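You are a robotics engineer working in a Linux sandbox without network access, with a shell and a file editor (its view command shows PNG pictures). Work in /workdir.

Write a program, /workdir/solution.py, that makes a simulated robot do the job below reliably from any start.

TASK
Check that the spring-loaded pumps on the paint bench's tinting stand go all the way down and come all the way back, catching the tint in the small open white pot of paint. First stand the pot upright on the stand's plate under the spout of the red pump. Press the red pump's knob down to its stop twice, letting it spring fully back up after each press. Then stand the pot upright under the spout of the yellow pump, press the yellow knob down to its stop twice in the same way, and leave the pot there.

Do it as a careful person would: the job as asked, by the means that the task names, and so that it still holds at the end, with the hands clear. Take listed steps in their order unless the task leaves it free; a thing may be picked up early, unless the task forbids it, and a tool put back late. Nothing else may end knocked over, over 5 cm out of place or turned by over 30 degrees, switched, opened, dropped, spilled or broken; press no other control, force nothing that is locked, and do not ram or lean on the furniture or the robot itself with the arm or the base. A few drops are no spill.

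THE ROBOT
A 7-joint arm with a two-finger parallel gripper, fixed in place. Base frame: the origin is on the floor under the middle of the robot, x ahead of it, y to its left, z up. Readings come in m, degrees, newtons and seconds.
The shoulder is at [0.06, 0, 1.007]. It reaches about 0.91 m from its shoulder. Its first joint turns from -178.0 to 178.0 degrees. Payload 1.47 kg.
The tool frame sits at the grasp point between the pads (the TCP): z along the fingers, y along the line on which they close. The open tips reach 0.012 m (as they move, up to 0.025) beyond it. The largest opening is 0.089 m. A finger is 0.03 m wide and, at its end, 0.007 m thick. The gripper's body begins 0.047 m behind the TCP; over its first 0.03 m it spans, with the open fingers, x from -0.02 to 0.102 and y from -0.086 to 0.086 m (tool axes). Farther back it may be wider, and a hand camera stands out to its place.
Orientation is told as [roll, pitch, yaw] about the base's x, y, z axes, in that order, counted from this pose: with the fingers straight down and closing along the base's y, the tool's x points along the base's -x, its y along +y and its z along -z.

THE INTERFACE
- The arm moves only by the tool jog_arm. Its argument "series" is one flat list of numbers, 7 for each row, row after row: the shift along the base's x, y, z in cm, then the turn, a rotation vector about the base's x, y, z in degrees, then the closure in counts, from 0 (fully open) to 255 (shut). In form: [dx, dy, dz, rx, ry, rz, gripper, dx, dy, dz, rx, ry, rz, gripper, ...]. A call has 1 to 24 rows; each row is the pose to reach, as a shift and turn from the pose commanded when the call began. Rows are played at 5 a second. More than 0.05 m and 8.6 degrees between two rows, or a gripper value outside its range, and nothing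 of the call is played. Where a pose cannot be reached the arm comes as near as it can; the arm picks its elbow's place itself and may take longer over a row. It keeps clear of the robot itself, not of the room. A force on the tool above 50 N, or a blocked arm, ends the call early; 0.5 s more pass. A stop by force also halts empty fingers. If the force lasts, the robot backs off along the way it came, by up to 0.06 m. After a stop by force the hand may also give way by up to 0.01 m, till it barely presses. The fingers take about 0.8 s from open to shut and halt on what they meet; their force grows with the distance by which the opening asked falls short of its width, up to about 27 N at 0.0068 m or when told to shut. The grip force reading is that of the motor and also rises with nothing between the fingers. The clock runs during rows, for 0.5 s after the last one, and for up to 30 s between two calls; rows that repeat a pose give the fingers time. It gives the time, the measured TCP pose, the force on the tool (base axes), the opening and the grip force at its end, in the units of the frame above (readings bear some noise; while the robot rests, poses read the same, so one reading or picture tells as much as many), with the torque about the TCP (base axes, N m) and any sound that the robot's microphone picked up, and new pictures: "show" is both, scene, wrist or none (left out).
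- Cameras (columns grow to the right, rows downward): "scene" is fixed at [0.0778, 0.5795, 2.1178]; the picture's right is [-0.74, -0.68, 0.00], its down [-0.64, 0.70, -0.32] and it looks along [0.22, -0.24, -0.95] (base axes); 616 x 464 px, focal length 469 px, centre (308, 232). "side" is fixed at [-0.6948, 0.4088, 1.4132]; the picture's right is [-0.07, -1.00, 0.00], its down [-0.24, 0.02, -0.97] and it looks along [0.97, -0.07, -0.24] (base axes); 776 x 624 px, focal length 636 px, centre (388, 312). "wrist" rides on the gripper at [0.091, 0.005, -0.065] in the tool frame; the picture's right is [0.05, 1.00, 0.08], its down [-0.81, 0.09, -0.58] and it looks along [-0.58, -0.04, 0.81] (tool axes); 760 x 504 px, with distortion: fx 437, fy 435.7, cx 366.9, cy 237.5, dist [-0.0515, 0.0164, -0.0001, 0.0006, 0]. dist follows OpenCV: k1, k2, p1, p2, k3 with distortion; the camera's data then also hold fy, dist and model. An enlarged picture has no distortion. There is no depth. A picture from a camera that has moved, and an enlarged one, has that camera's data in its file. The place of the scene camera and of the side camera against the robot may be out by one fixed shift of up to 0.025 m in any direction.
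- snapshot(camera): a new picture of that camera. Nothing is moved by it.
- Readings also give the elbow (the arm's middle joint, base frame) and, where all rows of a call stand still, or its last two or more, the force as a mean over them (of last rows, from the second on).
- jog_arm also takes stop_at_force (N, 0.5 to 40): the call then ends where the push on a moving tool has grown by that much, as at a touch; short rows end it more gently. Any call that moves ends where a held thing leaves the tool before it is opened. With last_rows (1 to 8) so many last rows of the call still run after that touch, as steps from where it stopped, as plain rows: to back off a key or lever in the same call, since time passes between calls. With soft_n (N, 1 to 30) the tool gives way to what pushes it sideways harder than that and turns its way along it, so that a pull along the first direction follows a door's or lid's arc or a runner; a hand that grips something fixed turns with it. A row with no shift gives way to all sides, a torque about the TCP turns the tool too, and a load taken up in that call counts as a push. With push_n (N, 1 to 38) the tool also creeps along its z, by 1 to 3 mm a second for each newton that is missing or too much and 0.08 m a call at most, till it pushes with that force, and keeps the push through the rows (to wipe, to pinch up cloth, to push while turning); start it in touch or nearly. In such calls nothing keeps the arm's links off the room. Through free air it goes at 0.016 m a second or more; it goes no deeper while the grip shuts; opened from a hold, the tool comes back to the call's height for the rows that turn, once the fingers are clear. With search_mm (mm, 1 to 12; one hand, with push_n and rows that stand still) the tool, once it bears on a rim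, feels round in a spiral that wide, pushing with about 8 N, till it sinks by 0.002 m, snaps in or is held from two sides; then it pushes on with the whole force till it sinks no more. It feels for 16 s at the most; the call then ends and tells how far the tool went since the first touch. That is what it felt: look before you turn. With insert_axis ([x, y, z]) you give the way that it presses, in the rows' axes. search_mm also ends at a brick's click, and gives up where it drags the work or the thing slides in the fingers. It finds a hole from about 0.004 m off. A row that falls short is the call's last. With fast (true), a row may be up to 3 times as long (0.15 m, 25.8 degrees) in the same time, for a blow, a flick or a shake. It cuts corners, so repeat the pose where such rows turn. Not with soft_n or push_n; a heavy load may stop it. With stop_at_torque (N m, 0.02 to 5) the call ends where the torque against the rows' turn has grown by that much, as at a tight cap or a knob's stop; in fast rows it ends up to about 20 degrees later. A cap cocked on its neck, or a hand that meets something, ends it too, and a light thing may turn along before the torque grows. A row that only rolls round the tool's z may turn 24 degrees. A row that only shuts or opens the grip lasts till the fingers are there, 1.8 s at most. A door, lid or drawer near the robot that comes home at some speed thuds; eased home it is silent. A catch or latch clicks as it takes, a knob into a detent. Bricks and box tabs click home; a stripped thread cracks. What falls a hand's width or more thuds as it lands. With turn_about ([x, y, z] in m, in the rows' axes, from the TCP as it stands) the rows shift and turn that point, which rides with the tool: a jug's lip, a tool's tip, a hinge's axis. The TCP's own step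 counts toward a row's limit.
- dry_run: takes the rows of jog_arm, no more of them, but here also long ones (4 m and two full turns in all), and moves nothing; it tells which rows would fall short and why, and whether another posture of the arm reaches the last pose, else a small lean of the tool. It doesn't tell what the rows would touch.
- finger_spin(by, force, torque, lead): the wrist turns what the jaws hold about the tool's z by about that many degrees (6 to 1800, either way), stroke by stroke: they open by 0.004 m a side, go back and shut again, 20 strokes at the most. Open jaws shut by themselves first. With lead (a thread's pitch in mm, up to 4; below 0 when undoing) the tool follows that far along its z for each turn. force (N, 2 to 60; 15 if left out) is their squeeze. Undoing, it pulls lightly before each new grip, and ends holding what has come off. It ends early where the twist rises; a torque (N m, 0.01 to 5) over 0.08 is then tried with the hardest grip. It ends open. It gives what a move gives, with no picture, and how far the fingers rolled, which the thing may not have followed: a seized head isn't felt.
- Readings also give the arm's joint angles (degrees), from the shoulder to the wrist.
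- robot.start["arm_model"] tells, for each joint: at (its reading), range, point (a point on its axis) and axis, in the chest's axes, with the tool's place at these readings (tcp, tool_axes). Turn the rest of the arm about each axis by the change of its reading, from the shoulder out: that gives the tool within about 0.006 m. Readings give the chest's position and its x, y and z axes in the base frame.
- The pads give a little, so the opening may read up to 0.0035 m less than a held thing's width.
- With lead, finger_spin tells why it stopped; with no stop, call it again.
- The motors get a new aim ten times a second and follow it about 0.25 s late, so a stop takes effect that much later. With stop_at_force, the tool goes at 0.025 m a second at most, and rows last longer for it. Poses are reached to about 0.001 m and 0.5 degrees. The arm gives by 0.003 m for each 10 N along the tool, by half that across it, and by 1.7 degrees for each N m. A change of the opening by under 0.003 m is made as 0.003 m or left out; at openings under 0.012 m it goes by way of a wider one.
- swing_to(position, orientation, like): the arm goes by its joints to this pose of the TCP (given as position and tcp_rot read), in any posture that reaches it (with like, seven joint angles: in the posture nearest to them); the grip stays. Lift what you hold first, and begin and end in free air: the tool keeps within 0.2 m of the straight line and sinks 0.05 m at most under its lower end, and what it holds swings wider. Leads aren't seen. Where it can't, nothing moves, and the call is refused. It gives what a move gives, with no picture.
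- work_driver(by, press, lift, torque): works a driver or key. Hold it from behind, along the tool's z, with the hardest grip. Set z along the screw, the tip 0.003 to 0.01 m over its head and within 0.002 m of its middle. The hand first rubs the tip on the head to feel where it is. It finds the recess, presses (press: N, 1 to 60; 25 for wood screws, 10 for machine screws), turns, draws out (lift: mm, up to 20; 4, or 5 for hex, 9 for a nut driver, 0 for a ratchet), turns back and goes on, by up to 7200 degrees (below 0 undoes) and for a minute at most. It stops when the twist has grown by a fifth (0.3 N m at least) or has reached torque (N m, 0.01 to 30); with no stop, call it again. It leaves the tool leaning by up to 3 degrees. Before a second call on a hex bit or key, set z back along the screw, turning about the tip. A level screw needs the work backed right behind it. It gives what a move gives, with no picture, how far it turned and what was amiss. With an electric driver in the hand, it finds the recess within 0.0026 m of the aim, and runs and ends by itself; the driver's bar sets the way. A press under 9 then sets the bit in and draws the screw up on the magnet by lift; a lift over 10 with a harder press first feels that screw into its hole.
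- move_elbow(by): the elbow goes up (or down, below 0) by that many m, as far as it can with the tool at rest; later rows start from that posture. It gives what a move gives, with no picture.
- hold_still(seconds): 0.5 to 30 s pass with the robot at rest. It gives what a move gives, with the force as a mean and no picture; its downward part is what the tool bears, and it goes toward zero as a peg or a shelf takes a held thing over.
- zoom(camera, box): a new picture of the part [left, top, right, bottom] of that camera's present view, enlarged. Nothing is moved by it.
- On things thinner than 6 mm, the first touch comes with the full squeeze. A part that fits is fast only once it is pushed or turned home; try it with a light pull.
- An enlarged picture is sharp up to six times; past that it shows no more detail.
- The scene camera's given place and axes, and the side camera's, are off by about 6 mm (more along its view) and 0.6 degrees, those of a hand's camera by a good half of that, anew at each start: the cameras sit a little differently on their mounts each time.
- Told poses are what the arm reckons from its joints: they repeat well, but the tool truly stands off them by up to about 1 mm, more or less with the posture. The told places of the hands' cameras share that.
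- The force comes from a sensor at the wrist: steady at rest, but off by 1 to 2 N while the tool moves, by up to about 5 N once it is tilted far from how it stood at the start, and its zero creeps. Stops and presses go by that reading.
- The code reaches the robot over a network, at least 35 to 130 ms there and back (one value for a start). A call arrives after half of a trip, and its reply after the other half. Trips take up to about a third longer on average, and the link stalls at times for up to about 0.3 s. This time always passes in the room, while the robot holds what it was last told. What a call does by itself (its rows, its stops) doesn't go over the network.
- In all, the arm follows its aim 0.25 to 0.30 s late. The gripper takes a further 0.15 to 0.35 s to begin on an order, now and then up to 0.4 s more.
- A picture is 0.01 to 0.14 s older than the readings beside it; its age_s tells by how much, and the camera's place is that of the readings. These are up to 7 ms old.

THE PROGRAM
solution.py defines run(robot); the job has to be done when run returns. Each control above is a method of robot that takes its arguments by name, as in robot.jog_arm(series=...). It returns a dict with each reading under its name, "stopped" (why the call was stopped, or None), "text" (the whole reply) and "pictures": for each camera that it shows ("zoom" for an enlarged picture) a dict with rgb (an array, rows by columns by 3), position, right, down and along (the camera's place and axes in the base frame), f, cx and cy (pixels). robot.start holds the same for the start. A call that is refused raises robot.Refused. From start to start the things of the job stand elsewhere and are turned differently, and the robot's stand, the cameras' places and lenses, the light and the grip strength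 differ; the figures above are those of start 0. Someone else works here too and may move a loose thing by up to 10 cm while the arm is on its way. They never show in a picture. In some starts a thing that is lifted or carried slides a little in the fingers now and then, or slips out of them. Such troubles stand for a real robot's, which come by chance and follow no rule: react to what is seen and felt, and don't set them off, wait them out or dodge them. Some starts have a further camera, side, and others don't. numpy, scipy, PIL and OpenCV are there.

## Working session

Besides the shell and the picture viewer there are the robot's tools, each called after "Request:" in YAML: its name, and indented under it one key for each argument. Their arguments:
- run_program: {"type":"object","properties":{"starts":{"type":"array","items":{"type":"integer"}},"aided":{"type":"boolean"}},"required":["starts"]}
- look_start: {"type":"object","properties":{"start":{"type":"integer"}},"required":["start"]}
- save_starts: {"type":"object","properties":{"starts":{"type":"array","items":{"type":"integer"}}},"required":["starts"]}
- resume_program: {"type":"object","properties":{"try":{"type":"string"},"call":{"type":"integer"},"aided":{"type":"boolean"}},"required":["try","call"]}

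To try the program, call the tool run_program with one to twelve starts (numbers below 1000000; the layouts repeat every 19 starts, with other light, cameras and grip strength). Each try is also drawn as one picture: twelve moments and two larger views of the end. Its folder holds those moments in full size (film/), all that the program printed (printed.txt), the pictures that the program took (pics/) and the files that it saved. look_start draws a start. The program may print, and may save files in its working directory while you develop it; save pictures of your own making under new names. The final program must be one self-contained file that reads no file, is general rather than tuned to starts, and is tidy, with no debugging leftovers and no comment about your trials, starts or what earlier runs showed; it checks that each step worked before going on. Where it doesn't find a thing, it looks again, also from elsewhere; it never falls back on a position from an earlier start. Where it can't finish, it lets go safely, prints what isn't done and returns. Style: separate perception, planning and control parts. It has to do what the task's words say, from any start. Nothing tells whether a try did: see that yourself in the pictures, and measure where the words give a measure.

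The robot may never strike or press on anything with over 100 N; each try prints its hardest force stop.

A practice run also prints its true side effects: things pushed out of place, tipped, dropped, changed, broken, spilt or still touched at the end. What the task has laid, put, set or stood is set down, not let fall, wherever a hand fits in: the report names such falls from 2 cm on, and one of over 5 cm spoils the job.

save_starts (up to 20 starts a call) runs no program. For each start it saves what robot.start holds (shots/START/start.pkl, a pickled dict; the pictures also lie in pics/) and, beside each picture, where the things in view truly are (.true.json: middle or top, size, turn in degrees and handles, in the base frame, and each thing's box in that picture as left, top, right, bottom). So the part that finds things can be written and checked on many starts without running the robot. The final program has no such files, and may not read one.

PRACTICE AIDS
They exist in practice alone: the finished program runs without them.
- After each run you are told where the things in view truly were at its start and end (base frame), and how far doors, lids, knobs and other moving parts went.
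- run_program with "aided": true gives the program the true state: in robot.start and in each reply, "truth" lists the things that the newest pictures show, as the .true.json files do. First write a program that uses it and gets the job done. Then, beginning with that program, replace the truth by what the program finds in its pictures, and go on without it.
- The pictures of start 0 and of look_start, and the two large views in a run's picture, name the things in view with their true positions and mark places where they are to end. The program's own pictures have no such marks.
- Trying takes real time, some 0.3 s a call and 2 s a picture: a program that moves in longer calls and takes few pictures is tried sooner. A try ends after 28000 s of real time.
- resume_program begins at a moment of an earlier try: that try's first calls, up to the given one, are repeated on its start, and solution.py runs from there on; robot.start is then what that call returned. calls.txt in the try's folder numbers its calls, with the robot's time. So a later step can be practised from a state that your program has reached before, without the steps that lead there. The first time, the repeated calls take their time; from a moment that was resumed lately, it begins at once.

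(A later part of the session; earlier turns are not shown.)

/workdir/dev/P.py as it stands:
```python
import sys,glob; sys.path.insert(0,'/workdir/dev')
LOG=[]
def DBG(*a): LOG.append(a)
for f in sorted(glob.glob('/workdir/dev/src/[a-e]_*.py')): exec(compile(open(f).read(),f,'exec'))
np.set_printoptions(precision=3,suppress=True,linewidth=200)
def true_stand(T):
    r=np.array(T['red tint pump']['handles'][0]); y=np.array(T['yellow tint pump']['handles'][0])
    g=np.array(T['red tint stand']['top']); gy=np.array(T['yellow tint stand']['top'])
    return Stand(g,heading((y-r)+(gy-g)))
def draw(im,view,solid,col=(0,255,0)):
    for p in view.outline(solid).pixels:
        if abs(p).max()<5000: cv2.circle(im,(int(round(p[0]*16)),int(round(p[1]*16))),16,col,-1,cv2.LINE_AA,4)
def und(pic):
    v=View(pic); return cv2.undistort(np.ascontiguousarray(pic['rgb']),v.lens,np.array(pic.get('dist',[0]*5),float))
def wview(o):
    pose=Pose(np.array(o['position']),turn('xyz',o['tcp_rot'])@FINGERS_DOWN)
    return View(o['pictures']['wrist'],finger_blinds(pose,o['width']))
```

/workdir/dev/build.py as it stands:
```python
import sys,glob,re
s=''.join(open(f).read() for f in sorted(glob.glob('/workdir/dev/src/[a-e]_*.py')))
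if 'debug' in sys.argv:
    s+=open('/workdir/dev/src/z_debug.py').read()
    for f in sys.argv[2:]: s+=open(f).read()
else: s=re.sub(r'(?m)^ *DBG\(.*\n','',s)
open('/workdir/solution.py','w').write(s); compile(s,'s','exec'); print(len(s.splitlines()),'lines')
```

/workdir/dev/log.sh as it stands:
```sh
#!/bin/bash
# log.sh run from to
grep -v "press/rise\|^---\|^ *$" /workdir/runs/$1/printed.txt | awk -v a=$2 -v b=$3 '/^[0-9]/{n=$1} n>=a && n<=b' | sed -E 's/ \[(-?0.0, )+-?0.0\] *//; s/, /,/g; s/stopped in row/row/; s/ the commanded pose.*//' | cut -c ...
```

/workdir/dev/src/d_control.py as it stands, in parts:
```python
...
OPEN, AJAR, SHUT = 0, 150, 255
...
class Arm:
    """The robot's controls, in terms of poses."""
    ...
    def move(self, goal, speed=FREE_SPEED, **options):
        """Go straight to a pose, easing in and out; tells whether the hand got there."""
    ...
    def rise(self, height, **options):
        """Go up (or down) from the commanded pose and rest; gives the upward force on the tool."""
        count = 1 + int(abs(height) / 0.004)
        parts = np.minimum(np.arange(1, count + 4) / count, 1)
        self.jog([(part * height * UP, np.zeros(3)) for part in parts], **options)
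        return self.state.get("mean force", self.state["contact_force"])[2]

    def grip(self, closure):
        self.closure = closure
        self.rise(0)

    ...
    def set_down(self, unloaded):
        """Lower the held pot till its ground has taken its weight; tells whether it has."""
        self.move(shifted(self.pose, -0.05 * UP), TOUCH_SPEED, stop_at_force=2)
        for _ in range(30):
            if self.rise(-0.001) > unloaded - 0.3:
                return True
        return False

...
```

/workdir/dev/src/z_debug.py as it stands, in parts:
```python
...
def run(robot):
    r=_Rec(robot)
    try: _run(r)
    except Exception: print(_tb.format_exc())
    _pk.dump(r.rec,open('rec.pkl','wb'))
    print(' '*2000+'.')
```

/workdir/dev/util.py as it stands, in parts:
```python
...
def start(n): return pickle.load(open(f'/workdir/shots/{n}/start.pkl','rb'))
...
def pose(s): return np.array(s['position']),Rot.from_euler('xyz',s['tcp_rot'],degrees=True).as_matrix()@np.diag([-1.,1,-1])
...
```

View /workdir/dev/a.png

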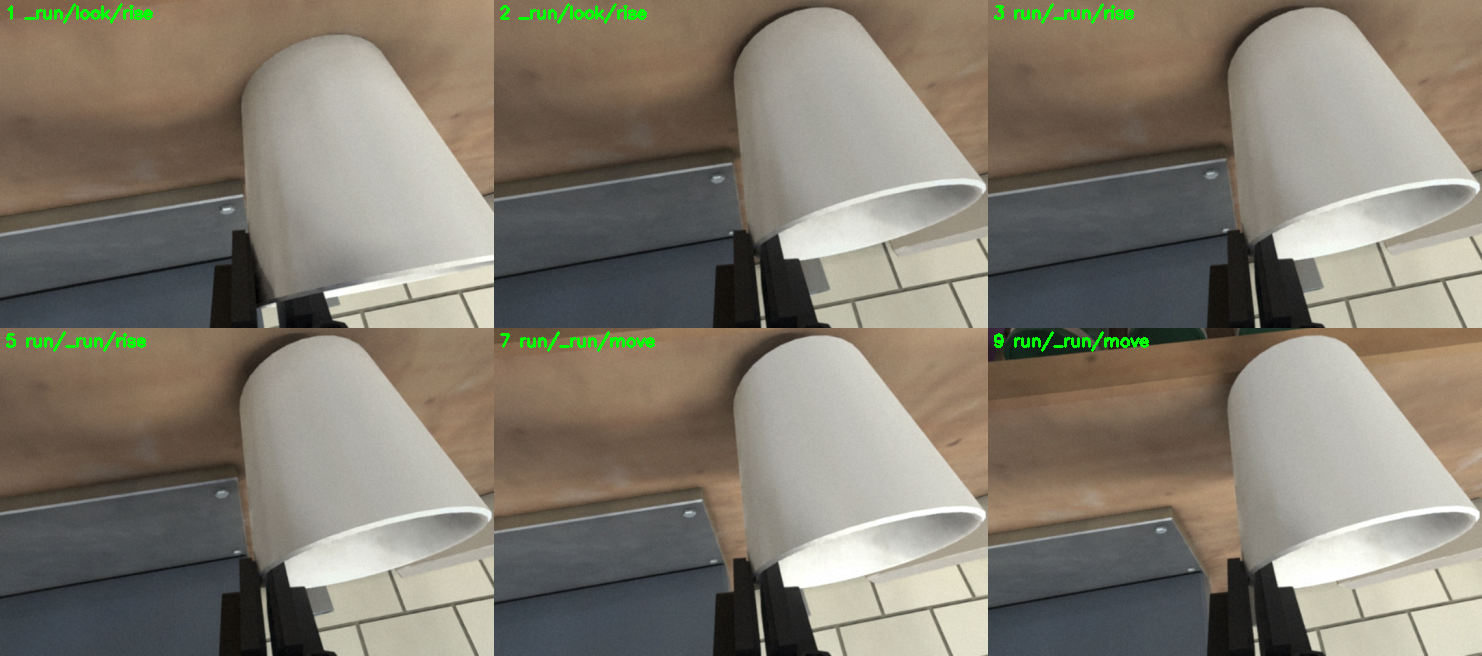

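```bash
cd /workdir && sed -i "s/print(' '\*2000+'.')/print('\\\\n'*1500+'.')/" dev/src/z_debug.py; cat > dev/x_slip.py <<'E'

def _run(robot):
    robot.start['pictures']=robot.snapshot(camera='wrist')['pictures']
    arm=Arm(robot); arm.closure=AJAR
    arm.grip(SHUT); print('gf',arm.state['grasp_force'])
    p0=arm.pose
    for k in range(3):
        for i in range(12 if k==0 else 6): arm.rise(0.003 if k==0 else .006)
        arm.set_down(0.2); arm.grip(AJAR); arm.move(p0,.02); arm.grip(SHUT)
E
python dev/build.py debug dev/x_slip.py; for d in runs/011_*; do echo $d $(grep -A1 "move_pot/grip" $d/printed.txt | grep -o " w 0.[0-9]*\|pot \[[^]]*\]" | sed 's/pot \[.*, //' | tr -d '\n'); done;  dev/log.sh 011_start11 152 160 280 | sed -E 's/ [TF] \[[^]]*\]//g; s/ pot \[.*//'
```

```text
836 lines
runs/011_start11 w 0.00850.917] w 0.00850.946] w 0.00850.932] w 0.00850.946]
runs/011_start14 w 0.00950.931] w 0.00950.96] w 0.00950.947] w 0.00950.959]
runs/011_start15 w 0.00880.929] w 0.00880.957] w 0.00880.945] w 0.00880.957]
runs/011_start16 w 0.00870.921] w 0.00870.949] w 0.00870.936] w 0.00870.95]
runs/011_start17 w 0.00870.918] w 0.00870.946] w 0.00870.933] w 0.00870.948]
runs/011_start2 w 0.00840.917] w 0.00840.947] w 0.00880.932] w 0.00880.945]
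runs/011_start4 w 0.00960.92] w 0.00960.949] w 0.00960.935] w 0.00960.949]
runs/011_start5 w 0.00970.923] w 0.00970.952] w 0.00970.938] w 0.00920.951]
runs/011_start6 w 0.00960.927] w 0.00960.957] w 0.01010.942] w 0.01010.958]
runs/011_start7 w 0.0090.935] w 0.0090.96] w 0.0090.95] w 0.0090.965]
runs/011_start8 w 0.00880.92] w 0.00880.949] w 0.00880.935] w 0.00880.95]
runs/011_start9 w 0.00830.93] w 0.00320.938]
155 do/work_pump/move 289.9 [0.3374,-0.5858,1.252] w 0.0 q [-59,38,-19,21,15,96,-3]
156 do/work_pump/unbrace 290.8 [0.3374,-0.5859,1.2516] w 0.0 q [-59,38,-19,21,15,96,-3]
157 dry inspect/go_to/can_follow SHORT would fall short: row 1 (row 1: joint 4 at its end (1 is at the shoulder); short by 0.279 m and 97.0 degrees; another posture of the arm reaches the last pose)
158 dry inspect/go_to/can_follow SHORT would fall short: row 1,2 (row 1: joint 4 at its end (1 is at the shoulder); short by 0.168 m and 46.0 degrees; another posture of the arm reaches the last pose)
159 dry inspect/go_to/can_follow SHORT would fall short: row 1,2 (row 1: joint 4 at its end (1 is at the shoulder); short by 0.061 m and 11.0 degrees; another posture of the arm reaches the last pose)
160 dry inspect/go_to/can_follow SHORT would fall short: row 1 (row 1: joint 4 at its end (1 is at the shoulder); short by 0.323 m and 99.0 degrees; another posture of the arm reaches the last pose)
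```

Request:
resume_program:
  try: "011_start9"
  call: 22
  aided: true

```text
start 9: the program ran to its end; ended at 126 s after 44 calls; force stops 0; side effects: tint pot is still touched; picture: runs/013_start9/film.png
truly, at the start (base frame, m): tinting pot middle [0.453, -0.121, 0.93], turned 134.0 degrees; red tint stand top [0.474, -0.337, 0.9], turned -136.0 degrees; red tint pump middle [0.552, -0.418, 1.19], slid to -0.0 (shut 0.0, open 0.013); yellow tint stand top [0.351, -0.454, 0.9], turned -136.0 degrees; yellow tint pump middle [0.429, -0.536, 1.19], slid to -0.0 (shut 0.0, open 0.013)
truly, at the end (base frame, m): tinting pot middle [0.452, -0.124, 0.93], turned 132.0 degrees; red tint stand top [0.474, -0.337, 0.9], turned -136.0 degrees; red tint pump middle [0.552, -0.418, 1.19], slid to -0.0 (shut 0.0, open 0.013); yellow tint stand top [0.351, -0.454, 0.9], turned -136.0 degrees; yellow tint pump middle [0.429, -0.536, 1.19], slid to -0.0 (shut 0.0, open 0.013)
truly, parts that move: red tint pump slides from 0 (shut) to 13 (open) mm: -0 at the start, -0 to -0 on the way, -0 at the end; yellow tint pump slides from 0 (shut) to 13 (open) mm: -0 at the start, -0 to -0 on the way, -0 at the end
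ch as was asked; the commanded pose now lies on the row's line, as far along as the tool got
40 _run/set_down/rise 118.0 [0.4199, -0.1463, 0.9743] F [0.04, -0.57, -0.73] T [-0.03, 0.11, 0.0] w 0.0088 q [-23, -36, 4, 161, -24, 23, -131] pot [0.452, -0.123, 0.93] 0 [-0.0, -0.0] 
41 _run/set_down/rise 119.5 [0.42, -0.1463, 0.9743] F [-0.08, -0.64, 2.46] T [0.01, 0.12, 0.02] w 0.0083 q [-23, -36, 4, 161, -24, 23, -131] pot [0.452, -0.123, 0.93] 0 [-0.0, -0.0] 
42 _run/grip/rise 122.3 [0.4195, -0.1463, 0.9742] F [0.03, -0.27, -0.05] T [0.07, 0.02, 0.01] w 0.0365 q [-23, -36, 4, 161, -24, 23, -131] pot [0.452, -0.123, 0.93] 0 [-0.0, -0.0] 
43 run/_run/move 123.3 [0.4196, -0.1478, 0.9743] F [-0.3, -0.3, 0.2] T [0.06, -0.03, 0.03] w 0.0365 q [-23, -36, 4, 161, -24, 23, -131] pot [0.452, -0.123, 0.93] 0 [-0.0, -0.0] 
44 _run/grip/rise 125.6 [0.4197, -0.1477, 0.9744] F [0.09, -0.08, 0.3] T [0.0, 0.04, 0.02] w 0.0088 q [-23, -36, 4, 161, -24, 23, -131] pot [0.452, -0.124, 0.93] 0 [-0.0, -0.0] 


























































































































































































































































































































































































































































































































































































































































































































































































































































































































































































































































































































































































































































































































































































































































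

































































































.
```

```bash
cd /workdir && dev/log.sh 013_start9 0 60 | sed -E 's/ [Tq] \[[^]]*\]//g; s/run\/_run\///'
```

```text
0 start 46.1 [0.4192,-0.1469,0.9762] F [-0.1,0.0,0.3] w 0.0368 pot [0.453,-0.121,0.93] 0
2 _run/grip/rise 48.6 [0.4193,-0.1469,0.9765] F [0.4,0.03,0.63] w 0.0083 pot [0.452,-0.123,0.931] 1
gf 28.3
3 rise 50.0 [0.4195,-0.1481,0.9779] F [-0.04,-0.19,-2.69] w 0.0083 pot [0.452,-0.124,0.932] 0
4 rise 51.4 [0.4193,-0.1477,0.9821] F [-0.16,-0.22,-2.99] w 0.0083 pot [0.452,-0.124,0.936] 1
5 rise 52.9 [0.4193,-0.1477,0.9851] F [-0.12,-0.19,-3.1] w 0.0083 pot [0.452,-0.124,0.939] 1
6 rise 54.3 [0.4192,-0.1481,0.988] F [-0.07,-0.14,-3.05] w 0.0083 pot [0.452,-0.124,0.942] 1
7 rise 55.7 [0.4199,-0.1474,0.9911] F [-0.12,-0.29,-3.19] w 0.0083 pot [0.453,-0.124,0.945] 1
8 rise 57.1 [0.4196,-0.1475,0.9942] F [0.08,-0.16,-3.06] w 0.0083 pot [0.452,-0.124,0.948] 1
9 rise 58.6 [0.4195,-0.1477,0.9975] F [-0.06,-0.49,-2.84] w 0.0083 pot [0.452,-0.124,0.952] 1
10 rise 60.0 [0.419,-0.1472,0.9998] F [0.04,-0.33,-3.1] w 0.0083 pot [0.452,-0.124,0.954] 1
11 rise 61.4 [0.4191,-0.1477,1.0029] F [0.08,-0.28,-2.9] w 0.0083 pot [0.452,-0.124,0.957] 1
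12 rise 62.8 [0.419,-0.1476,1.0058] F [-0.03,-0.16,-3.05] w 0.0083 pot [0.452,-0.124,0.96] 1
13 rise 64.3 [0.4195,-0.1471,1.0088] F [-0.07,-0.1,-2.91] w 0.0083 pot [0.453,-0.123,0.963] 1
14 rise 65.7 [0.4194,-0.1473,1.0121] F [0.1,-0.39,-2.9] w 0.0083 pot [0.452,-0.124,0.966] 1
15 _run/set_down/move 70.2 [0.4191,-0.1477,0.9765] F [-0.1,-0.3,-1.9] w 0.0083 pot [0.452,-0.124,0.931] 1STOP row 20: the force on the tool changed by as much as was asked;
16 _run/set_down/rise 71.6 [0.4192,-0.1477,0.9765] F [0.06,-0.13,-0.48] w 0.0083 pot [0.452,-0.124,0.931] 1
17 _run/set_down/rise 73.0 [0.4192,-0.1477,0.9765] F [-0.27,-0.21,2.53] w 0.0083 pot [0.452,-0.124,0.931] 1
18 _run/grip/rise 75.9 [0.4188,-0.1477,0.9765] F [0.05,-0.06,0.09] w 0.0368 pot [0.452,-0.124,0.93] 0
19 move 76.9 [0.4195,-0.1469,0.9746] F [-0.2,-0.3,0.2] w 0.0368 pot [0.452,-0.124,0.93] 0
20 _run/grip/rise 79.0 [0.4195,-0.147,0.9745] F [-0.01,-0.18,0.24] w 0.0088 pot [0.452,-0.123,0.931] 1
21 rise 80.6 [0.4197,-0.1463,0.9809] F [-0.15,-0.19,-2.96] w 0.0088 pot [0.452,-0.123,0.937] 1
22 rise 82.2 [0.4195,-0.1466,0.986] F [-0.07,-0.34,-3.0] w 0.0088 pot [0.452,-0.123,0.942] 0
23 rise 83.8 [0.4197,-0.1469,0.9924] F [0.04,-0.25,-2.91] w 0.0088 pot [0.452,-0.123,0.949] 0
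24 rise 85.5 [0.4201,-0.1472,0.9984] F [-0.11,-0.11,-2.93] w 0.0088 pot [0.452,-0.124,0.955] 0
25 rise 87.1 [0.4197,-0.1459,1.0046] F [-0.11,-0.24,-2.89] w 0.0088 pot [0.452,-0.123,0.961] 0
26 rise 88.7 [0.42,-0.1466,1.0102] F [-0.09,-0.37,-3.06] w 0.0083 pot [0.452,-0.123,0.966] 0
27 _run/set_down/move 93.3 [0.4196,-0.1467,0.9744] F [-0.2,0.0,-1.6] w 0.0083 pot [0.452,-0.123,0.93] 0STOP row 20: the force on the tool changed by as much as was asked;
28 _run/set_down/rise 94.7 [0.4199,-0.1468,0.9744] F [0.27,-0.37,-0.38] w 0.0083 pot [0.452,-0.123,0.931] 1
29 _run/set_down/rise 96.1 [0.4199,-0.1469,0.9744] F [0.04,-0.63,2.65] w 0.0083 pot [0.452,-0.123,0.931] 1
30 _run/grip/rise 99.0 [0.4194,-0.1468,0.9744] F [0.0,-0.17,0.11] w 0.0365 pot [0.452,-0.123,0.93] 0
31 move 100.1 [0.4195,-0.1467,0.9745] F [-0.1,-0.1,0.3] w 0.0365 pot [0.452,-0.123,0.93] 0
32 _run/grip/rise 102.3 [0.4195,-0.1469,0.9744] F [-0.2,-0.45,0.36] w 0.0088 pot [0.452,-0.123,0.93] 0
33 rise 103.9 [0.4194,-0.1465,0.9807] F [-0.12,-0.28,-2.81] w 0.0088 pot [0.452,-0.123,0.937] 0
34 rise 105.5 [0.4195,-0.1469,0.9865] F [0.07,-0.33,-2.94] w 0.0088 pot [0.452,-0.123,0.943] 0
35 rise 107.2 [0.4195,-0.1472,0.9921] F [0.04,-0.31,-2.97] w 0.0088 pot [0.452,-0.124,0.948] 0
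36 rise 108.8 [0.4201,-0.1467,0.9984] F [-0.11,-0.35,-3.16] w 0.0088 pot [0.452,-0.123,0.954] 0
37 rise 110.5 [0.4198,-0.1469,1.0047] F [0.03,-0.29,-2.93] w 0.0088 pot [0.452,-0.123,0.961] 0
38 rise 112.1 [0.4198,-0.147,1.0103] F [0.29,-0.33,-2.91] w 0.0088 pot [0.452,-0.124,0.966] 0
39 _run/set_down/move 116.6 [0.4192,-0.147,0.9745] F [0.0,-0.2,-2.2] w 0.0088 pot [0.451,-0.123,0.93] 0STOP row 20: the force on the tool changed by as much as was asked;
40 _run/set_down/rise 118.0 [0.4199,-0.1463,0.9743] F [0.04,-0.57,-0.73] w 0.0088 pot [0.452,-0.123,0.93] 0
41 _run/set_down/rise 119.5 [0.42,-0.1463,0.9743] F [-0.08,-0.64,2.46] w 0.0083 pot [0.452,-0.123,0.93] 0
42 _run/grip/rise 122.3 [0.4195,-0.1463,0.9742] F [0.03,-0.27,-0.05] w 0.0365 pot [0.452,-0.123,0.93] 0
43 move 123.3 [0.4196,-0.1478,0.9743] F [-0.3,-0.3,0.2] w 0.0365 pot [0.452,-0.123,0.93] 0
44 _run/grip/rise 125.6 [0.4197,-0.1477,0.9744] F [0.09,-0.08,0.3] w 0.0088 pot [0.452,-0.124,0.93] 0
.
```

```bash
cd /workdir && sed -i "s/^    print('.n'\*1500+'.')/    print(' '*2000+'.')/" dev/src/z_debug.py && tail -2 dev/src/z_debug.py && cd dev && cat > t_knee.py <<'E'
import re,glob,numpy as np,sys
num=lambda s:[float(x) for x in re.findall(r'-?\d+\.?\d*(?:e-?\d+)?',s)]
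for d in sorted(glob.glob('/workdir/runs/01[01]_*')):
    out=[]
    for l in open(d+'/printed.txt'):
        m=re.search(r' q (\[[^]]*\])',l)
        if m: q=eval(m.group(1))
        if '# press' in l:
            z,f=[np.array(num(x)) for x in re.findall(r'\[[^]]*\]',l)[:2]]
            c=np.concatenate([[0],np.cumsum([4 if 3<a<25 else 2.5 for a in f[:-1]])])
            k=(f>1)&(z>z[-1]+.6); p=np.polyfit(z[k],f[k],1)
            out.append('%.1fN J3=%d %.2fmm/N'%(np.polyval(p,z[-1]),q[2],(c[-1]-(z[0]-z[-1]))/f[-1]))
    print(d[-8:],' | '.join(out))
E
python t_knee.py; python - <<'E'
import sys; sys.path.insert(0,'/workdir/dev')
from P import *
import util,os
C=[]
for n in map(int,os.listdir('/workdir/shots')):
    class R: start=util.start(n)
    a=Arm(R); p=R.start['pictures']['wrist']; C.append([*a.camera.position,np.degrees(np.arccos(a.camera.axes[2,2])),p['f'],*a.pose.position])
C=np.array(C); print(C.min(0),C.max(0))
E
```

```text
    _pk.dump(r.rec,open('rec.pkl','wb'))
    print(' '*2000+'.')
0_start1 28.9N J3=-83 0.76mm/N | 30.1N J3=-77 0.77mm/N | 27.7N J3=-66 0.78mm/N | 28.5N J3=-93 0.70mm/N
_start12 28.0N J3=81 0.70mm/N | 27.2N J3=75 0.70mm/N | 24.4N J3=101 0.63mm/N | 24.3N J3=68 0.74mm/N
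_start11 27.7N J3=-101 0.65mm/N | 27.4N J3=-90 0.64mm/N | 30.8N J3=-22 0.95mm/N
_start14 17.6N J3=-1 1.00mm/N | 17.9N J3=-67 0.78mm/N | 16.6N J3=-85 0.75mm/N | 16.5N J3=-80 0.74mm/N
_start15 24.0N J3=-81 0.66mm/N | 24.4N J3=-133 0.60mm/N | 19.9N J3=-74 0.75mm/N | 19.6N J3=-71 0.75mm/N
_start16 30.5N J3=-81 0.78mm/N | 30.1N J3=-94 0.71mm/N | 17.2N J3=-67 0.85mm/N | 16.9N J3=-77 0.77mm/N
_start17 25.1N J3=-34 0.92mm/N | 25.6N J3=-36 0.95mm/N | 27.7N J3=-60 0.84mm/N | 28.2N J3=-75 0.81mm/N
1_start2 26.0N J3=17 0.95mm/N | 26.3N J3=11 0.95mm/N | 17.9N J3=-14 0.90mm/N | 17.8N J3=-14 0.89mm/N
1_start4 26.0N J3=-106 0.64mm/N | 25.9N J3=-92 0.66mm/N | 17.3N J3=-67 0.74mm/N | 17.7N J3=-102 0.62mm/N
1_start5 14.1N J3=-57 0.82mm/N | 14.4N J3=-103 0.62mm/N | 16.3N J3=-73 0.75mm/N | 15.7N J3=-65 0.76mm/N
1_start6 22.4N J3=-88 0.63mm/N | 22.2N J3=-124 0.56mm/N | 25.1N J3=-48 0.83mm/N | 24.9N J3=-25 0.90mm/N
1_start7 22.7N J3=-133 0.84mm/N | 22.6N J3=-117 0.76mm/N | 29.0N J3=-105 0.72mm/N | 29.6N J3=-112 0.75mm/N
1_start8 31.6N J3=-25 0.92mm/N | 31.1N J3=-8 0.99mm/N | 20.6N J3=-80 0.73mm/N | 20.6N J3=-77 0.76mm/N
1_start9 
[  0.083  -0.006  -0.07   26.282 416.9     0.309  -0.065   1.229] [  0.095   0.007  -0.063  36.14  516.8     0.328   0.094   1.23 ]
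```

```bash
cd /workdir/dev && cat > t_br.py <<'E'
import re,glob,sys
for d in sorted(glob.glob('/workdir/runs/'+sys.argv[1])):
    out=[];last=None;prev=''
    for l in open(d+'/printed.txt'):
        m=re.search(r' q (\[[^]]*\])',l)
        if not m: continue
        q=eval(m.group(1)); tag=l.split()[1]
        if tag.endswith('/brace'):
            if not prev.endswith('/brace'): out.append(f'|| J4={last[3]} {last[2]}>')
            out.append('.' if abs(q[2]-last[2])<2 else str(q[2]))
        if tag.endswith('unbrace'): out.append(f'U{q[2]}')
        if prev.endswith('unbrace'): out.append(f'({q[0]},{q[1]},{q[2]})')
        last=q;prev=tag
    print(d[-7:],' '.join(out))
E
python t_br.py '01[01]_*'
```

```text
_start1 || J4=43 -27> -43 -81 U-12 (-10,-37,0) || J4=41 -9> -40 -74 U-35 (17,-39,-13) || J4=35 -46> -61 U-48 (9,-53,-24) || J4=36 -50> . -90 U-87 (66,54,-155)
start12 || J4=49 35> 52 76 U77 (-37,44,155) U41 (37,-43,25) || J4=50 24> 50 . 99 U49 (12,-52,13) || J4=50 53> 64 U11 (43,-49,1)
start11 || J4=46 -41> -43 . . . . . . . -98 U-50 (8,-53,-14) || J4=48 -49> -59 -87 U-43 (4,-52,-13) || J4=22 -36> . . . . . . . . . . . . U-19 (-59,38,-19)
start14 || J4=23 -3> . . . . . . . . . . . . U-1 (-25,-33,5) || J4=47 -2> . -62 U-19 (-8,-32,-4) || J4=42 -30> -47 -80 U-80 (69,48,-154) U-48 (-1,-47,-23)
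start15 || J4=38 -28> . . . . -78 U-76 (54,-48,-14) || J4=37 -46> -53 . . -55 . -130 U-42 (52,-48,-13) || J4=44 -59> -70 U-71 (40,-59,-23) || J4=45 -56> -70 U-27 (16,-52,-19)
start16 || J4=39 -42> . . . . -74 U-38 (17,-35,-18) || J4=37 -40> -54 -90 U-90 (73,59,-145) U-63 (86,42,-158) || J4=32 -58> -68 U-72 (75,45,-154)
start17 || J4=24 -33> . . . . . . . . . . . . U-31 (10,-41,-13) || J4=30 -34> . . . . . . . . . . . . U-32 (11,-41,-13) || J4=43 -47> -60 U-9 (-25,-45,-14) || J4=45 -18> -39 -74 U-45 (0,-52,-24)
_start2 || J4=22 28> . . . . . . . . . . . . U15 (59,-36,18) || J4=24 16> . . . . . . . . . . . . U10 (70,-34,12) || J4=31 -2> . . . . . . . -16 . . . . U-13 (73,-48,-8) || J4=24 -14> . . . . . . . . . . . . U-13 (69,-48,-7)
_start4 || J4=34 -39> -55 -101 U-38 (18,-36,-11) || J4=35 -35> -51 -89 U-45 (30,-38,-17) || J4=33 -56> . -63 U-46 (9,-51,-21) || J4=33 -47> . . -99 U-93 (57,59,-156)
_start5 || J4=27 -34> -45 -51 . . . . . . . . . . U-51 (21,-48,-20) || J4=31 -57> . -99 U-48 (8,-45,-15) || J4=38 -58> -71 U-69 (72,49,-162) U-61 (78,48,-165)
_start6 || J4=39 -16> -45 -83 U-46 (65,-44,-15) || J4=40 -49> . . . . . -121 U-48 (61,-43,-13) || J4=20 -52> . . . . . . . . . . . . U-27 (28,-53,-16) || J4=25 -27> . . . . . . . . . . . . U-23 (25,-52,-16)
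_start7 U-138 (166,36,-142) U-128 (90,-38,-24) U-129 (65,-55,-21) U-134 (63,-54,-20)
_start8 || J4=26 -31> . . . . . . . . . . . . U-23 (-5,-40,-7) || J4=27 -17> . . . . . . . . . . . . U-8 (-23,-39,1) || J4=35 -24> . . . . -68 U-74 (68,49,-157) U-15 (-25,-46,-17)
_start9 
```

```bash
cd /workdir; ls; ls dev dev/src runs; wc dev/src/*; cat dev/build.py; cat dev/src/a_head.py
```

```text
dev
pics
runs
shots
solution.py
start0
dev:
P.py
a.png
aided.py
b.png
build.py
kin.py
log.sh
m.py
mont.py
rec.py
src
summ.py
t_br.py
t_cal.py
t_knee.py
t_plan.py
t_rec.py
t_scene.py
util.py
x_slip.py

dev/src:
a_head.py
b_perception.py
c_planning.py
d_control.py
e_job.py
z_debug.py

runs:
002_start0
005_start0
006_start10
006_start12
006_start3
007_start12
007_start13
008_start13
009_start13
010_start1
010_start12
011_start11
011_start14
011_start15
011_start16
011_start17
011_start2
011_start4
011_start5
011_start6
011_start7
011_start8
011_start9
012_start9
013_start9
  123   501  4103 dev/src/a_head.py
  244  1504 12463 dev/src/b_perception.py
  149   956  7000 dev/src/c_planning.py
  111   513  4610 dev/src/d_control.py
  174   787  7720 dev/src/e_job.py
   26   139  1518 dev/src/z_debug.py
  827  4400 37414 total
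import sys,glob,re
s=''.join(open(f).read() for f in sorted(glob.glob('/workdir/dev/src/[a-e]_*.py')))
if 'debug' in sys.argv:
    s+=open('/workdir/dev/src/z_debug.py').read()
    for f in sys.argv[2:]: s+=open(f).read()
else: s=re.sub(r'(?m)^ *DBG\(.*\n','',s)
open('/workdir/solution.py','w').write(s); compile(s,'s','exec'); print(len(s.splitlines()),'lines')
"""Work the red and the yellow tint pump twice each, catching the tint in the white pot.

The parts are: the shapes of the things, perception (outlines of those shapes fitted to
pictures), planning (poses and routes), control (moving, holding, pressing) and the job.
Lengths are in metres, angles in degrees, forces in newtons.
"""
from collections import namedtuple
from itertools import islice, product

import cv2
import numpy as np
from scipy.ndimage import map_coordinates
from scipy.spatial.transform import Rotation

UP = np.array([0.0, 0.0, 1.0])
SHOULDER = np.array([0.06, 0.0, 1.007])
FINGERS_DOWN = np.diag([-1.0, 1.0, -1.0])

Pose = namedtuple("Pose", "position axes")


class Unfinished(Exception):
    """A step of the job cannot be done."""


def turn(axis, angle):
    return Rotation.from_euler(axis, angle, degrees=True).as_matrix()


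def heading(vector):
    return np.degrees(np.arctan2(vector[1], vector[0]))


def bearing(point):
    return heading(point - SHOULDER)


def length(vectors):
    return np.linalg.norm(vectors, axis=-1)


def unit(vectors):
    return vectors / np.maximum(length(vectors), 1e-9)[..., None]


def grid(centre, radius, step):
    """Points of a level disc."""
    ticks = np.arange(-radius, radius + step / 2, step)
    offsets = np.stack(np.meshgrid(ticks, ticks, [0.0]), -1).reshape(-1, 3)
    return centre + offsets[length(offsets) <= radius]


# ------------------------------------------------------------------ shapes

BENCH_HEIGHT = 0.88  # roughly; only where the search for the stand begins
POT_HEIGHT, POT_FOOT_RADIUS, POT_RIM_RADIUS, POT_FLARE = 0.09, 0.037, 0.0445, 5.0
UPRIGHT = 5.0  # a pot that seems tilted by less stands flat

# The stand's frame lies on its plate under the red spout: x along the pumps, y to the wall.
PUMPS = ("red", "yellow", "black")
PUMP_PITCH, SPOUT_REACH = 0.17, 0.16
PLATE = np.array([[-0.09, -0.10, -0.015], [0.43, 0.21, 0.0]])
BLOCK = np.array([[-0.09, 0.11, 0.0], [0.43, 0.21, 0.185]])
CAN_HEIGHT, CAN_RADIUS = 0.07, 0.04
KNOB_TOP, KNOB_HEIGHT, KNOB_RADIUS = 0.31, 0.015, 0.019
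SPOUT_TIP, SPOUT_BEND, SPOUT_RADIUS = 0.185, 0.302, 0.004

Solid = namedtuple("Solid", "colour foot axis height foot_radius top_radius")


class Pot(namedtuple("Pot", "rim axis scale")):
    """The pot, by the middle of its rim."""

    @property
    def foot(self):
        return self.rim - self.axis * POT_HEIGHT * self.scale

    @property
    def tilt(self):
        return np.degrees(np.arccos(min(self.axis[2], 1.0)))

    def stands_at(self, target, tolerance):
        return self.tilt < UPRIGHT and length((self.rim - target)[:2]) < tolerance

    def solid(self):
        sizes = np.array([POT_HEIGHT, POT_FOOT_RADIUS, POT_RIM_RADIUS]) * self.scale
        return Solid("white", self.foot, self.axis, *sizes)


class Stand(namedtuple("Stand", "origin yaw")):
    """The tinting stand, by its frame."""

    @property
    def facing(self):
        """The heading from the robot's side towards the wall."""
        return self.yaw + 90

    def at(self, x, y, z):
        return self.origin + turn("z", self.yaw) @ [x, y, z]

    def local(self, points):
        return (points - self.origin) @ turn("z", self.yaw)

    def by_pump(self, pump, x=0.0, y=0.0, z=0.0):
        """A point counted from the plate under that pump's spout."""
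        return self.at(PUMPS.index(pump) * PUMP_PITCH + x, y, z)

    def can(self, pump):
        foot = self.by_pump(pump, 0, SPOUT_REACH, BLOCK[1, 2])
        return Solid(pump, foot, UP, CAN_HEIGHT, CAN_RADIUS, CAN_RADIUS)

    def knob(self, pump, sunk=0.0):
        foot = self.by_pump(pump, 0, SPOUT_REACH, KNOB_TOP - KNOB_HEIGHT - sunk)
        return Solid(pump, foot, UP, KNOB_HEIGHT, KNOB_RADIUS, KNOB_RADIUS)

    def ground(self, points):
        """The points of the plate or of the bench that lie under these."""
        flat = self.local(points)[..., :2]
        on_plate = ((flat > PLATE[0, :2]) & (flat < PLATE[1, :2])).all(-1)
        level = self.origin[2] + np.where(on_plate, 0.0, PLATE[0, 2])
        return points + (level - points[..., 2])[..., None] * UP
```

```bash
cd /workdir; cat dev/src/b_perception.py
```

```text
# -------------------------------------------------------------- perception

OUTLINE_NOISE = 0.00015  # of a whole outline, after averaging along it

Outline = namedtuple("Outline", "pixels normals shares")


class View:
    """A picture without distortion, as maps of how red, yellow and white each pixel is."""

    def __init__(self, picture, blinds=(), error=(0, 0, 0)):
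        """Blinds: sets of points whose hulls hide the view. Error: of the camera's told place."""
        self.axes = np.array([picture[key] for key in ("right", "down", "along")], float)
        self.eye = np.array(picture["position"], float) - self.axes.T @ error
        self.focal = picture["f"]
        self.lens = np.array([[self.focal, 0, picture["cx"]],
                              [0, picture.get("fy", self.focal), picture["cy"]], [0, 0, 1]], float)
        rgb = np.asarray(picture["rgb"], np.float32)
        layers = np.dstack([rgb, np.ones_like(rgb[..., 0])])
        layers = cv2.undistort(layers, self.lens, np.array(picture.get("dist", [0] * 5), float))
        self.open = (layers[..., 3] > 0.99).astype(np.uint8)
        for points in blinds:
            cv2.fillConvexPoly(self.open, cv2.convexHull(self.project(points).astype(np.int32)), 0)
        red, green, blue, _ = cv2.split(cv2.GaussianBlur(layers, (0, 0), 0.8))
        brightest = np.maximum.reduce([red, green, blue]) + 20
        self.maps = {"red": (red - np.maximum(green, blue)) / brightest,
                     "yellow": (np.minimum(red, green) - blue) / brightest,
                     "white": np.minimum.reduce([red, green, blue]) / (2 * np.median(brightest))}

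    def project(self, points):
        rays = (points - self.eye) @ (self.lens @ self.axes).T
        return rays[..., :2] / np.maximum(rays[..., 2:], 1e-3)

    def pixels_per_metre(self, points):
        return self.focal / length(points - self.eye)

    def shows(self, pixels):
        return map_coordinates(self.open, [pixels[..., 1], pixels[..., 0]], order=0) > 0

    def read(self, colour, pixels):
        return map_coordinates(self.maps[colour], [pixels[..., 1], pixels[..., 0]],
                               order=1, mode="nearest")

    def outline(self, solid, count=12):
        """The silhouette of a solid seen from above; the solid may have many feet at once."""
        to_eye = self.eye - solid.foot
        rise = to_eye @ solid.axis
        across = to_eye - rise[..., None] * solid.axis
        flare = solid.top_radius - solid.foot_radius
        cosine = (solid.foot_radius + flare * rise / solid.height) / (length(across) + 1e-9)
        side = np.arccos(np.clip(cosine, -1, 1))[..., None]
        line, arc = [(np.arange(n) + 0.5) / n for n in (count, 2 * count)]
        angles = np.concatenate([side * (2 * arc - 1), side + 0 * line,
                                 side + 2 * (np.pi - side) * arc, -side + 0 * line], -1)[..., None]
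        levels = np.concatenate([0 * arc, line, 1 + 0 * arc, 1 - line])[:, None]
        front = unit(across)[..., None, :]
        spokes = np.cos(angles) * front + np.sin(angles) * np.cross(solid.axis, front)
        points = (solid.foot[..., None, :] + levels * solid.height * solid.axis
                  + (solid.foot_radius + flare * levels) * spokes)
        pixels = self.project(points)
        along = np.roll(pixels, -1, -2) - np.roll(pixels, 1, -2)
        shares = length(along) * ((side > 0) | (levels[:, 0] == 1)) + 1e-9
        return Outline(pixels, unit(along[..., ::-1] * [-1, 1]),
                       shares / shares.sum(-1, keepdims=True))


def stands_out(view, solid, slack):
    """From 0 to 1, how well a patch of the solid's colour fills its outline and ends there."""
    pixels, normals, shares = view.outline(solid, 5)
    step = normals * (slack * view.pixels_per_metre(solid.foot))[..., None, None]
    middle = (pixels * shares[..., None]).sum(-2, keepdims=True)
    inner, outer, core = pixels - step, pixels + step, (pixels + 2 * middle) / 3
    within = np.minimum(view.read(solid.colour, inner), view.read(solid.colour, core))
    contrast = np.tanh((within - view.read(solid.colour, outer)) / 0.2)
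    return (contrast * shares * (view.shows(inner) & view.shows(outer))).sum(-1)


def best_places(view, solid, feet, slack, count):
    """The few distinct feet at which the solid stands out most, each with its score."""
    feet = feet[view.shows(view.project(feet + solid.axis * solid.height))]
    if not len(feet):
        return []
    scores = stands_out(view, solid._replace(foot=feet), slack)
    places = []
    while len(places) < count and scores.max() > 0.15:
        foot = feet[scores.argmax()]
        places.append((foot, scores.max()))
        scores[length(feet - foot) < solid.top_radius] = 0
    return places


def find_edges(view, solid, reach):
    """The outline moved onto the nearby edges of its colour; shares are zero where none is."""
    pixels, normals, shares = view.outline(solid)
    span = max(3, int(reach * view.pixels_per_metre(solid.foot)))
    offsets = np.arange(-span, span + 0.1, 0.25)
    probes = pixels[:, None] + offsets[:, None] * normals[:, None]
    inner, outer = probes - normals[:, None], probes + normals[:, None]
    drops = view.read(solid.colour, inner) - view.read(solid.colour, outer)
    drops *= view.shows(inner) & view.shows(outer)
    best = (drops * (1 - 0.5 * (offsets / span) ** 2)).argmax(1)
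    each = np.arange(len(best))
    clear = np.clip(drops[each, best] / 0.015 - 0.5, 0, 1) * view.shows(pixels)
    return Outline(probes[each, best], normals, shares * clear)


def fit(view, model, guess, spread):
    """Adjust the numbers of a model (numbers -> solids) till its outlines lie on edges.

    Returns them, and the share of the outlines in view that the picture bears out.
    """
    guess, spread = np.array(guess, float), np.array(spread, float)

    def misses(change, edges):
        solids = model(guess + change * spread)
        return np.concatenate([((view.outline(solid).pixels - edge.pixels) * edge.normals).sum(1)
                               / view.pixels_per_metre(solid.foot)
                               for solid, edge in zip(solids, edges)])

    change, steps = np.zeros(len(guess)), np.eye(len(guess))
    for reach in (0.012, 0.008, 0.005, 0.003, 0.002):
        edges = [find_edges(view, solid, reach) for solid in model(guess + change * spread)]
        shares = np.concatenate([edge.shares for edge in edges])
        for tolerance in (reach, reach / 2, reach / 4):
            miss = misses(change, edges)
            slopes = np.array([misses(change + step / 100, edges) - miss for step in steps]) * 100
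            weighted = slopes * shares / (1 + (miss / tolerance) ** 2) / OUTLINE_NOISE ** 2
            change -= np.linalg.solve(weighted @ slopes.T + steps, weighted @ miss + change)
    numbers = guess + change * spread
    outlines = [view.outline(solid) for solid in model(numbers)]
    shown = sum(max(line.shares @ view.shows(line.pixels), 0.55) for line in outlines)
    return numbers, shares[np.abs(misses(change, edges)) < 0.0012].sum() / shown


def spot_stand(view):
    """A rough stand from a red and a yellow can that stand side by side, or None."""
    feet = grid(np.array([*SHOULDER[:2], BENCH_HEIGHT - PLATE[0, 2] + BLOCK[1, 2]]), 0.9, 0.008)
    any_stand = Stand(np.zeros(3), 0.0)
    reds, yellows = [best_places(view, any_stand.can(pump), feet, 0.01, 4) for pump in PUMPS[:2]]
    best, best_score = None, 0.0
    for (red, red_score), (yellow, yellow_score) in product(reds, yellows):
        stand = Stand((red + yellow) / 2, heading(yellow - red))
        stand = stand._replace(origin=stand.at(-PUMP_PITCH / 2, -SPOUT_REACH, -BLOCK[1, 2]))
        side_by_side = abs(length(yellow - red) - PUMP_PITCH) < 0.035
        faces_robot = unit(stand.local(SHOULDER))[1] < -0.6
        if side_by_side and faces_robot and red_score * yellow_score > best_score:
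            best, best_score = stand, red_score * yellow_score
    return best


def find_stand(view):
    """The stand whose red and yellow cans and knobs fit a near view, or None."""
    rough = spot_stand(view)
    if rough is None:
        return None

    def model(numbers):
        stand = Stand(numbers[:3], numbers[3])
        return [part(pump) for pump in PUMPS[:2] for part in (stand.can, stand.knob)]

    numbers, support = fit(view, model, [*rough.origin, rough.yaw], [0.02, 0.02, 0.02, 5])
    DBG('stand', numbers, support)
    return Stand(numbers[:3], numbers[3]) if support > 0.5 else None


def merge_sightings(sightings):
    """The stand on which all views agree, and the camera's error of place (in its axes)."""
    pumps = np.array([PUMP_PITCH / 2, SPOUT_REACH, BLOCK[1, 2]])
    rows = [np.hstack([np.eye(3), view.axes.T]) for view, _ in sightings]
    seen = [stand.at(*pumps) for _, stand in sightings]
    error_is_small = np.hstack([np.zeros((3, 3)), np.diag([0.3, 0.3, 0.15])])
    solution = np.linalg.lstsq(np.vstack([*rows, error_is_small]),
                               np.concatenate([*seen, np.zeros(3)]), rcond=None)[0]
    yaw = heading(sum(stand.at(1, 0, 0) - stand.origin for _, stand in sightings))
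    return Stand(solution[:3] - turn("z", yaw) @ pumps, yaw), solution[3:]


def spout_offset(sightings, pump):
    """Where a spout hangs, counted from its usual place, by the two edges of its tube.

    The sightings are views, each with the stand as it shows it.
    """
    offsets = grid(np.zeros(3), 0.02, 0.001)
    tubes = offsets[:, None] + np.linspace(SPOUT_TIP + 0.005, SPOUT_BEND - 0.02, 20)[:, None] * UP
    scores = np.zeros(len(offsets))
    for (view, stand), side in product(sightings, (-1, 1)):
        points = stand.by_pump(pump) + tubes
        outwards = side * unit(np.cross(UP, view.eye - points))
        inner, outer = [view.project(points + outwards * (SPOUT_RADIUS + step))
                        for step in (-0.001, 0.001)]
        edge = np.abs(view.read("white", inner) - view.read("white", outer))
        scores += (np.tanh(edge / 0.05) * view.shows(inner) * view.shows(outer)).mean(1)
    DBG('spout', offsets[scores.argmax()], np.median(scores) / 2 / len(sightings), scores.max() / 2 / len(sightings))
    return offsets[scores.argmax()]


def measure_pot(view, foot, tilt_spread):
    """How well the view bears out a pot near that foot, and the pot as fitted."""
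    def pot_of(numbers):
        return Pot(numbers[:3], unit(np.array([*numbers[3:5], 1])), numbers[5])

    numbers, support = fit(view, lambda numbers: [pot_of(numbers).solid()],
                           [*(foot + POT_HEIGHT * UP), 0, 0, 1],
                           [0.02, 0.02, 0.005, tilt_spread, tilt_spread, 0.015])
    pot = pot_of(numbers)
    inside = np.percentile(view.read("white", view.project(grid(pot.rim, 0.035, 0.005))), 70)
    plausible = abs(pot.scale - 1) < 0.07 and abs(pot.foot[2] - foot[2]) < 0.02 and inside > 0.4
    DBG('pot', pot.rim, pot.tilt, pot.scale, pot.foot[2] - foot[2], inside, support)
    return support * plausible, pot


def find_pot(view, stand, near, radius):
    """The pot that stands on the bench or the plate around a point, or None."""
    feet = stand.ground(grid(near, radius, 0.006))
    for foot, _ in best_places(view, Pot(near, UP, 1.0).solid(), feet, 0.007, 4):
        upright_support, upright = measure_pot(view, foot, 0.004)
        tilted_support, tilted = measure_pot(view, foot, 0.1)
        if upright_support > max(0.7, tilted_support - 0.1):
            return upright
        if tilted_support > 0.7:
            return tilted
    return None


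def knob_depth(view, stand, pump):
    """How far the view shows a knob to be sunk into its can, or None."""
    def model(numbers):
        moved = stand._replace(origin=numbers[:3])
        return [moved.can(pump), moved.knob(pump, numbers[3])]

    numbers, support = fit(view, model, [*stand.origin, 0], [0.005, 0.005, 0.005, 0.01])
    DBG('knob', numbers, support)
    return numbers[3] if support > 0.55 else None


def finger_blinds(pose, width):
    """For each finger, corners of the space that it and its links fill."""
    sections = [(0.025 - 1.2 * width ** 2, -0.003, 0.012), (-0.015, -0.003, 0.03),
                (-0.04, -0.003, 0.06)]
    corners = np.array([(x, width / 2 + y, z) for z, *ys in sections for y in ys
                        for x in (-0.018, 0.018)])
    return [pose.position + corners * [1, side, 1] @ pose.axes.T for side in (-1, 1)]
```

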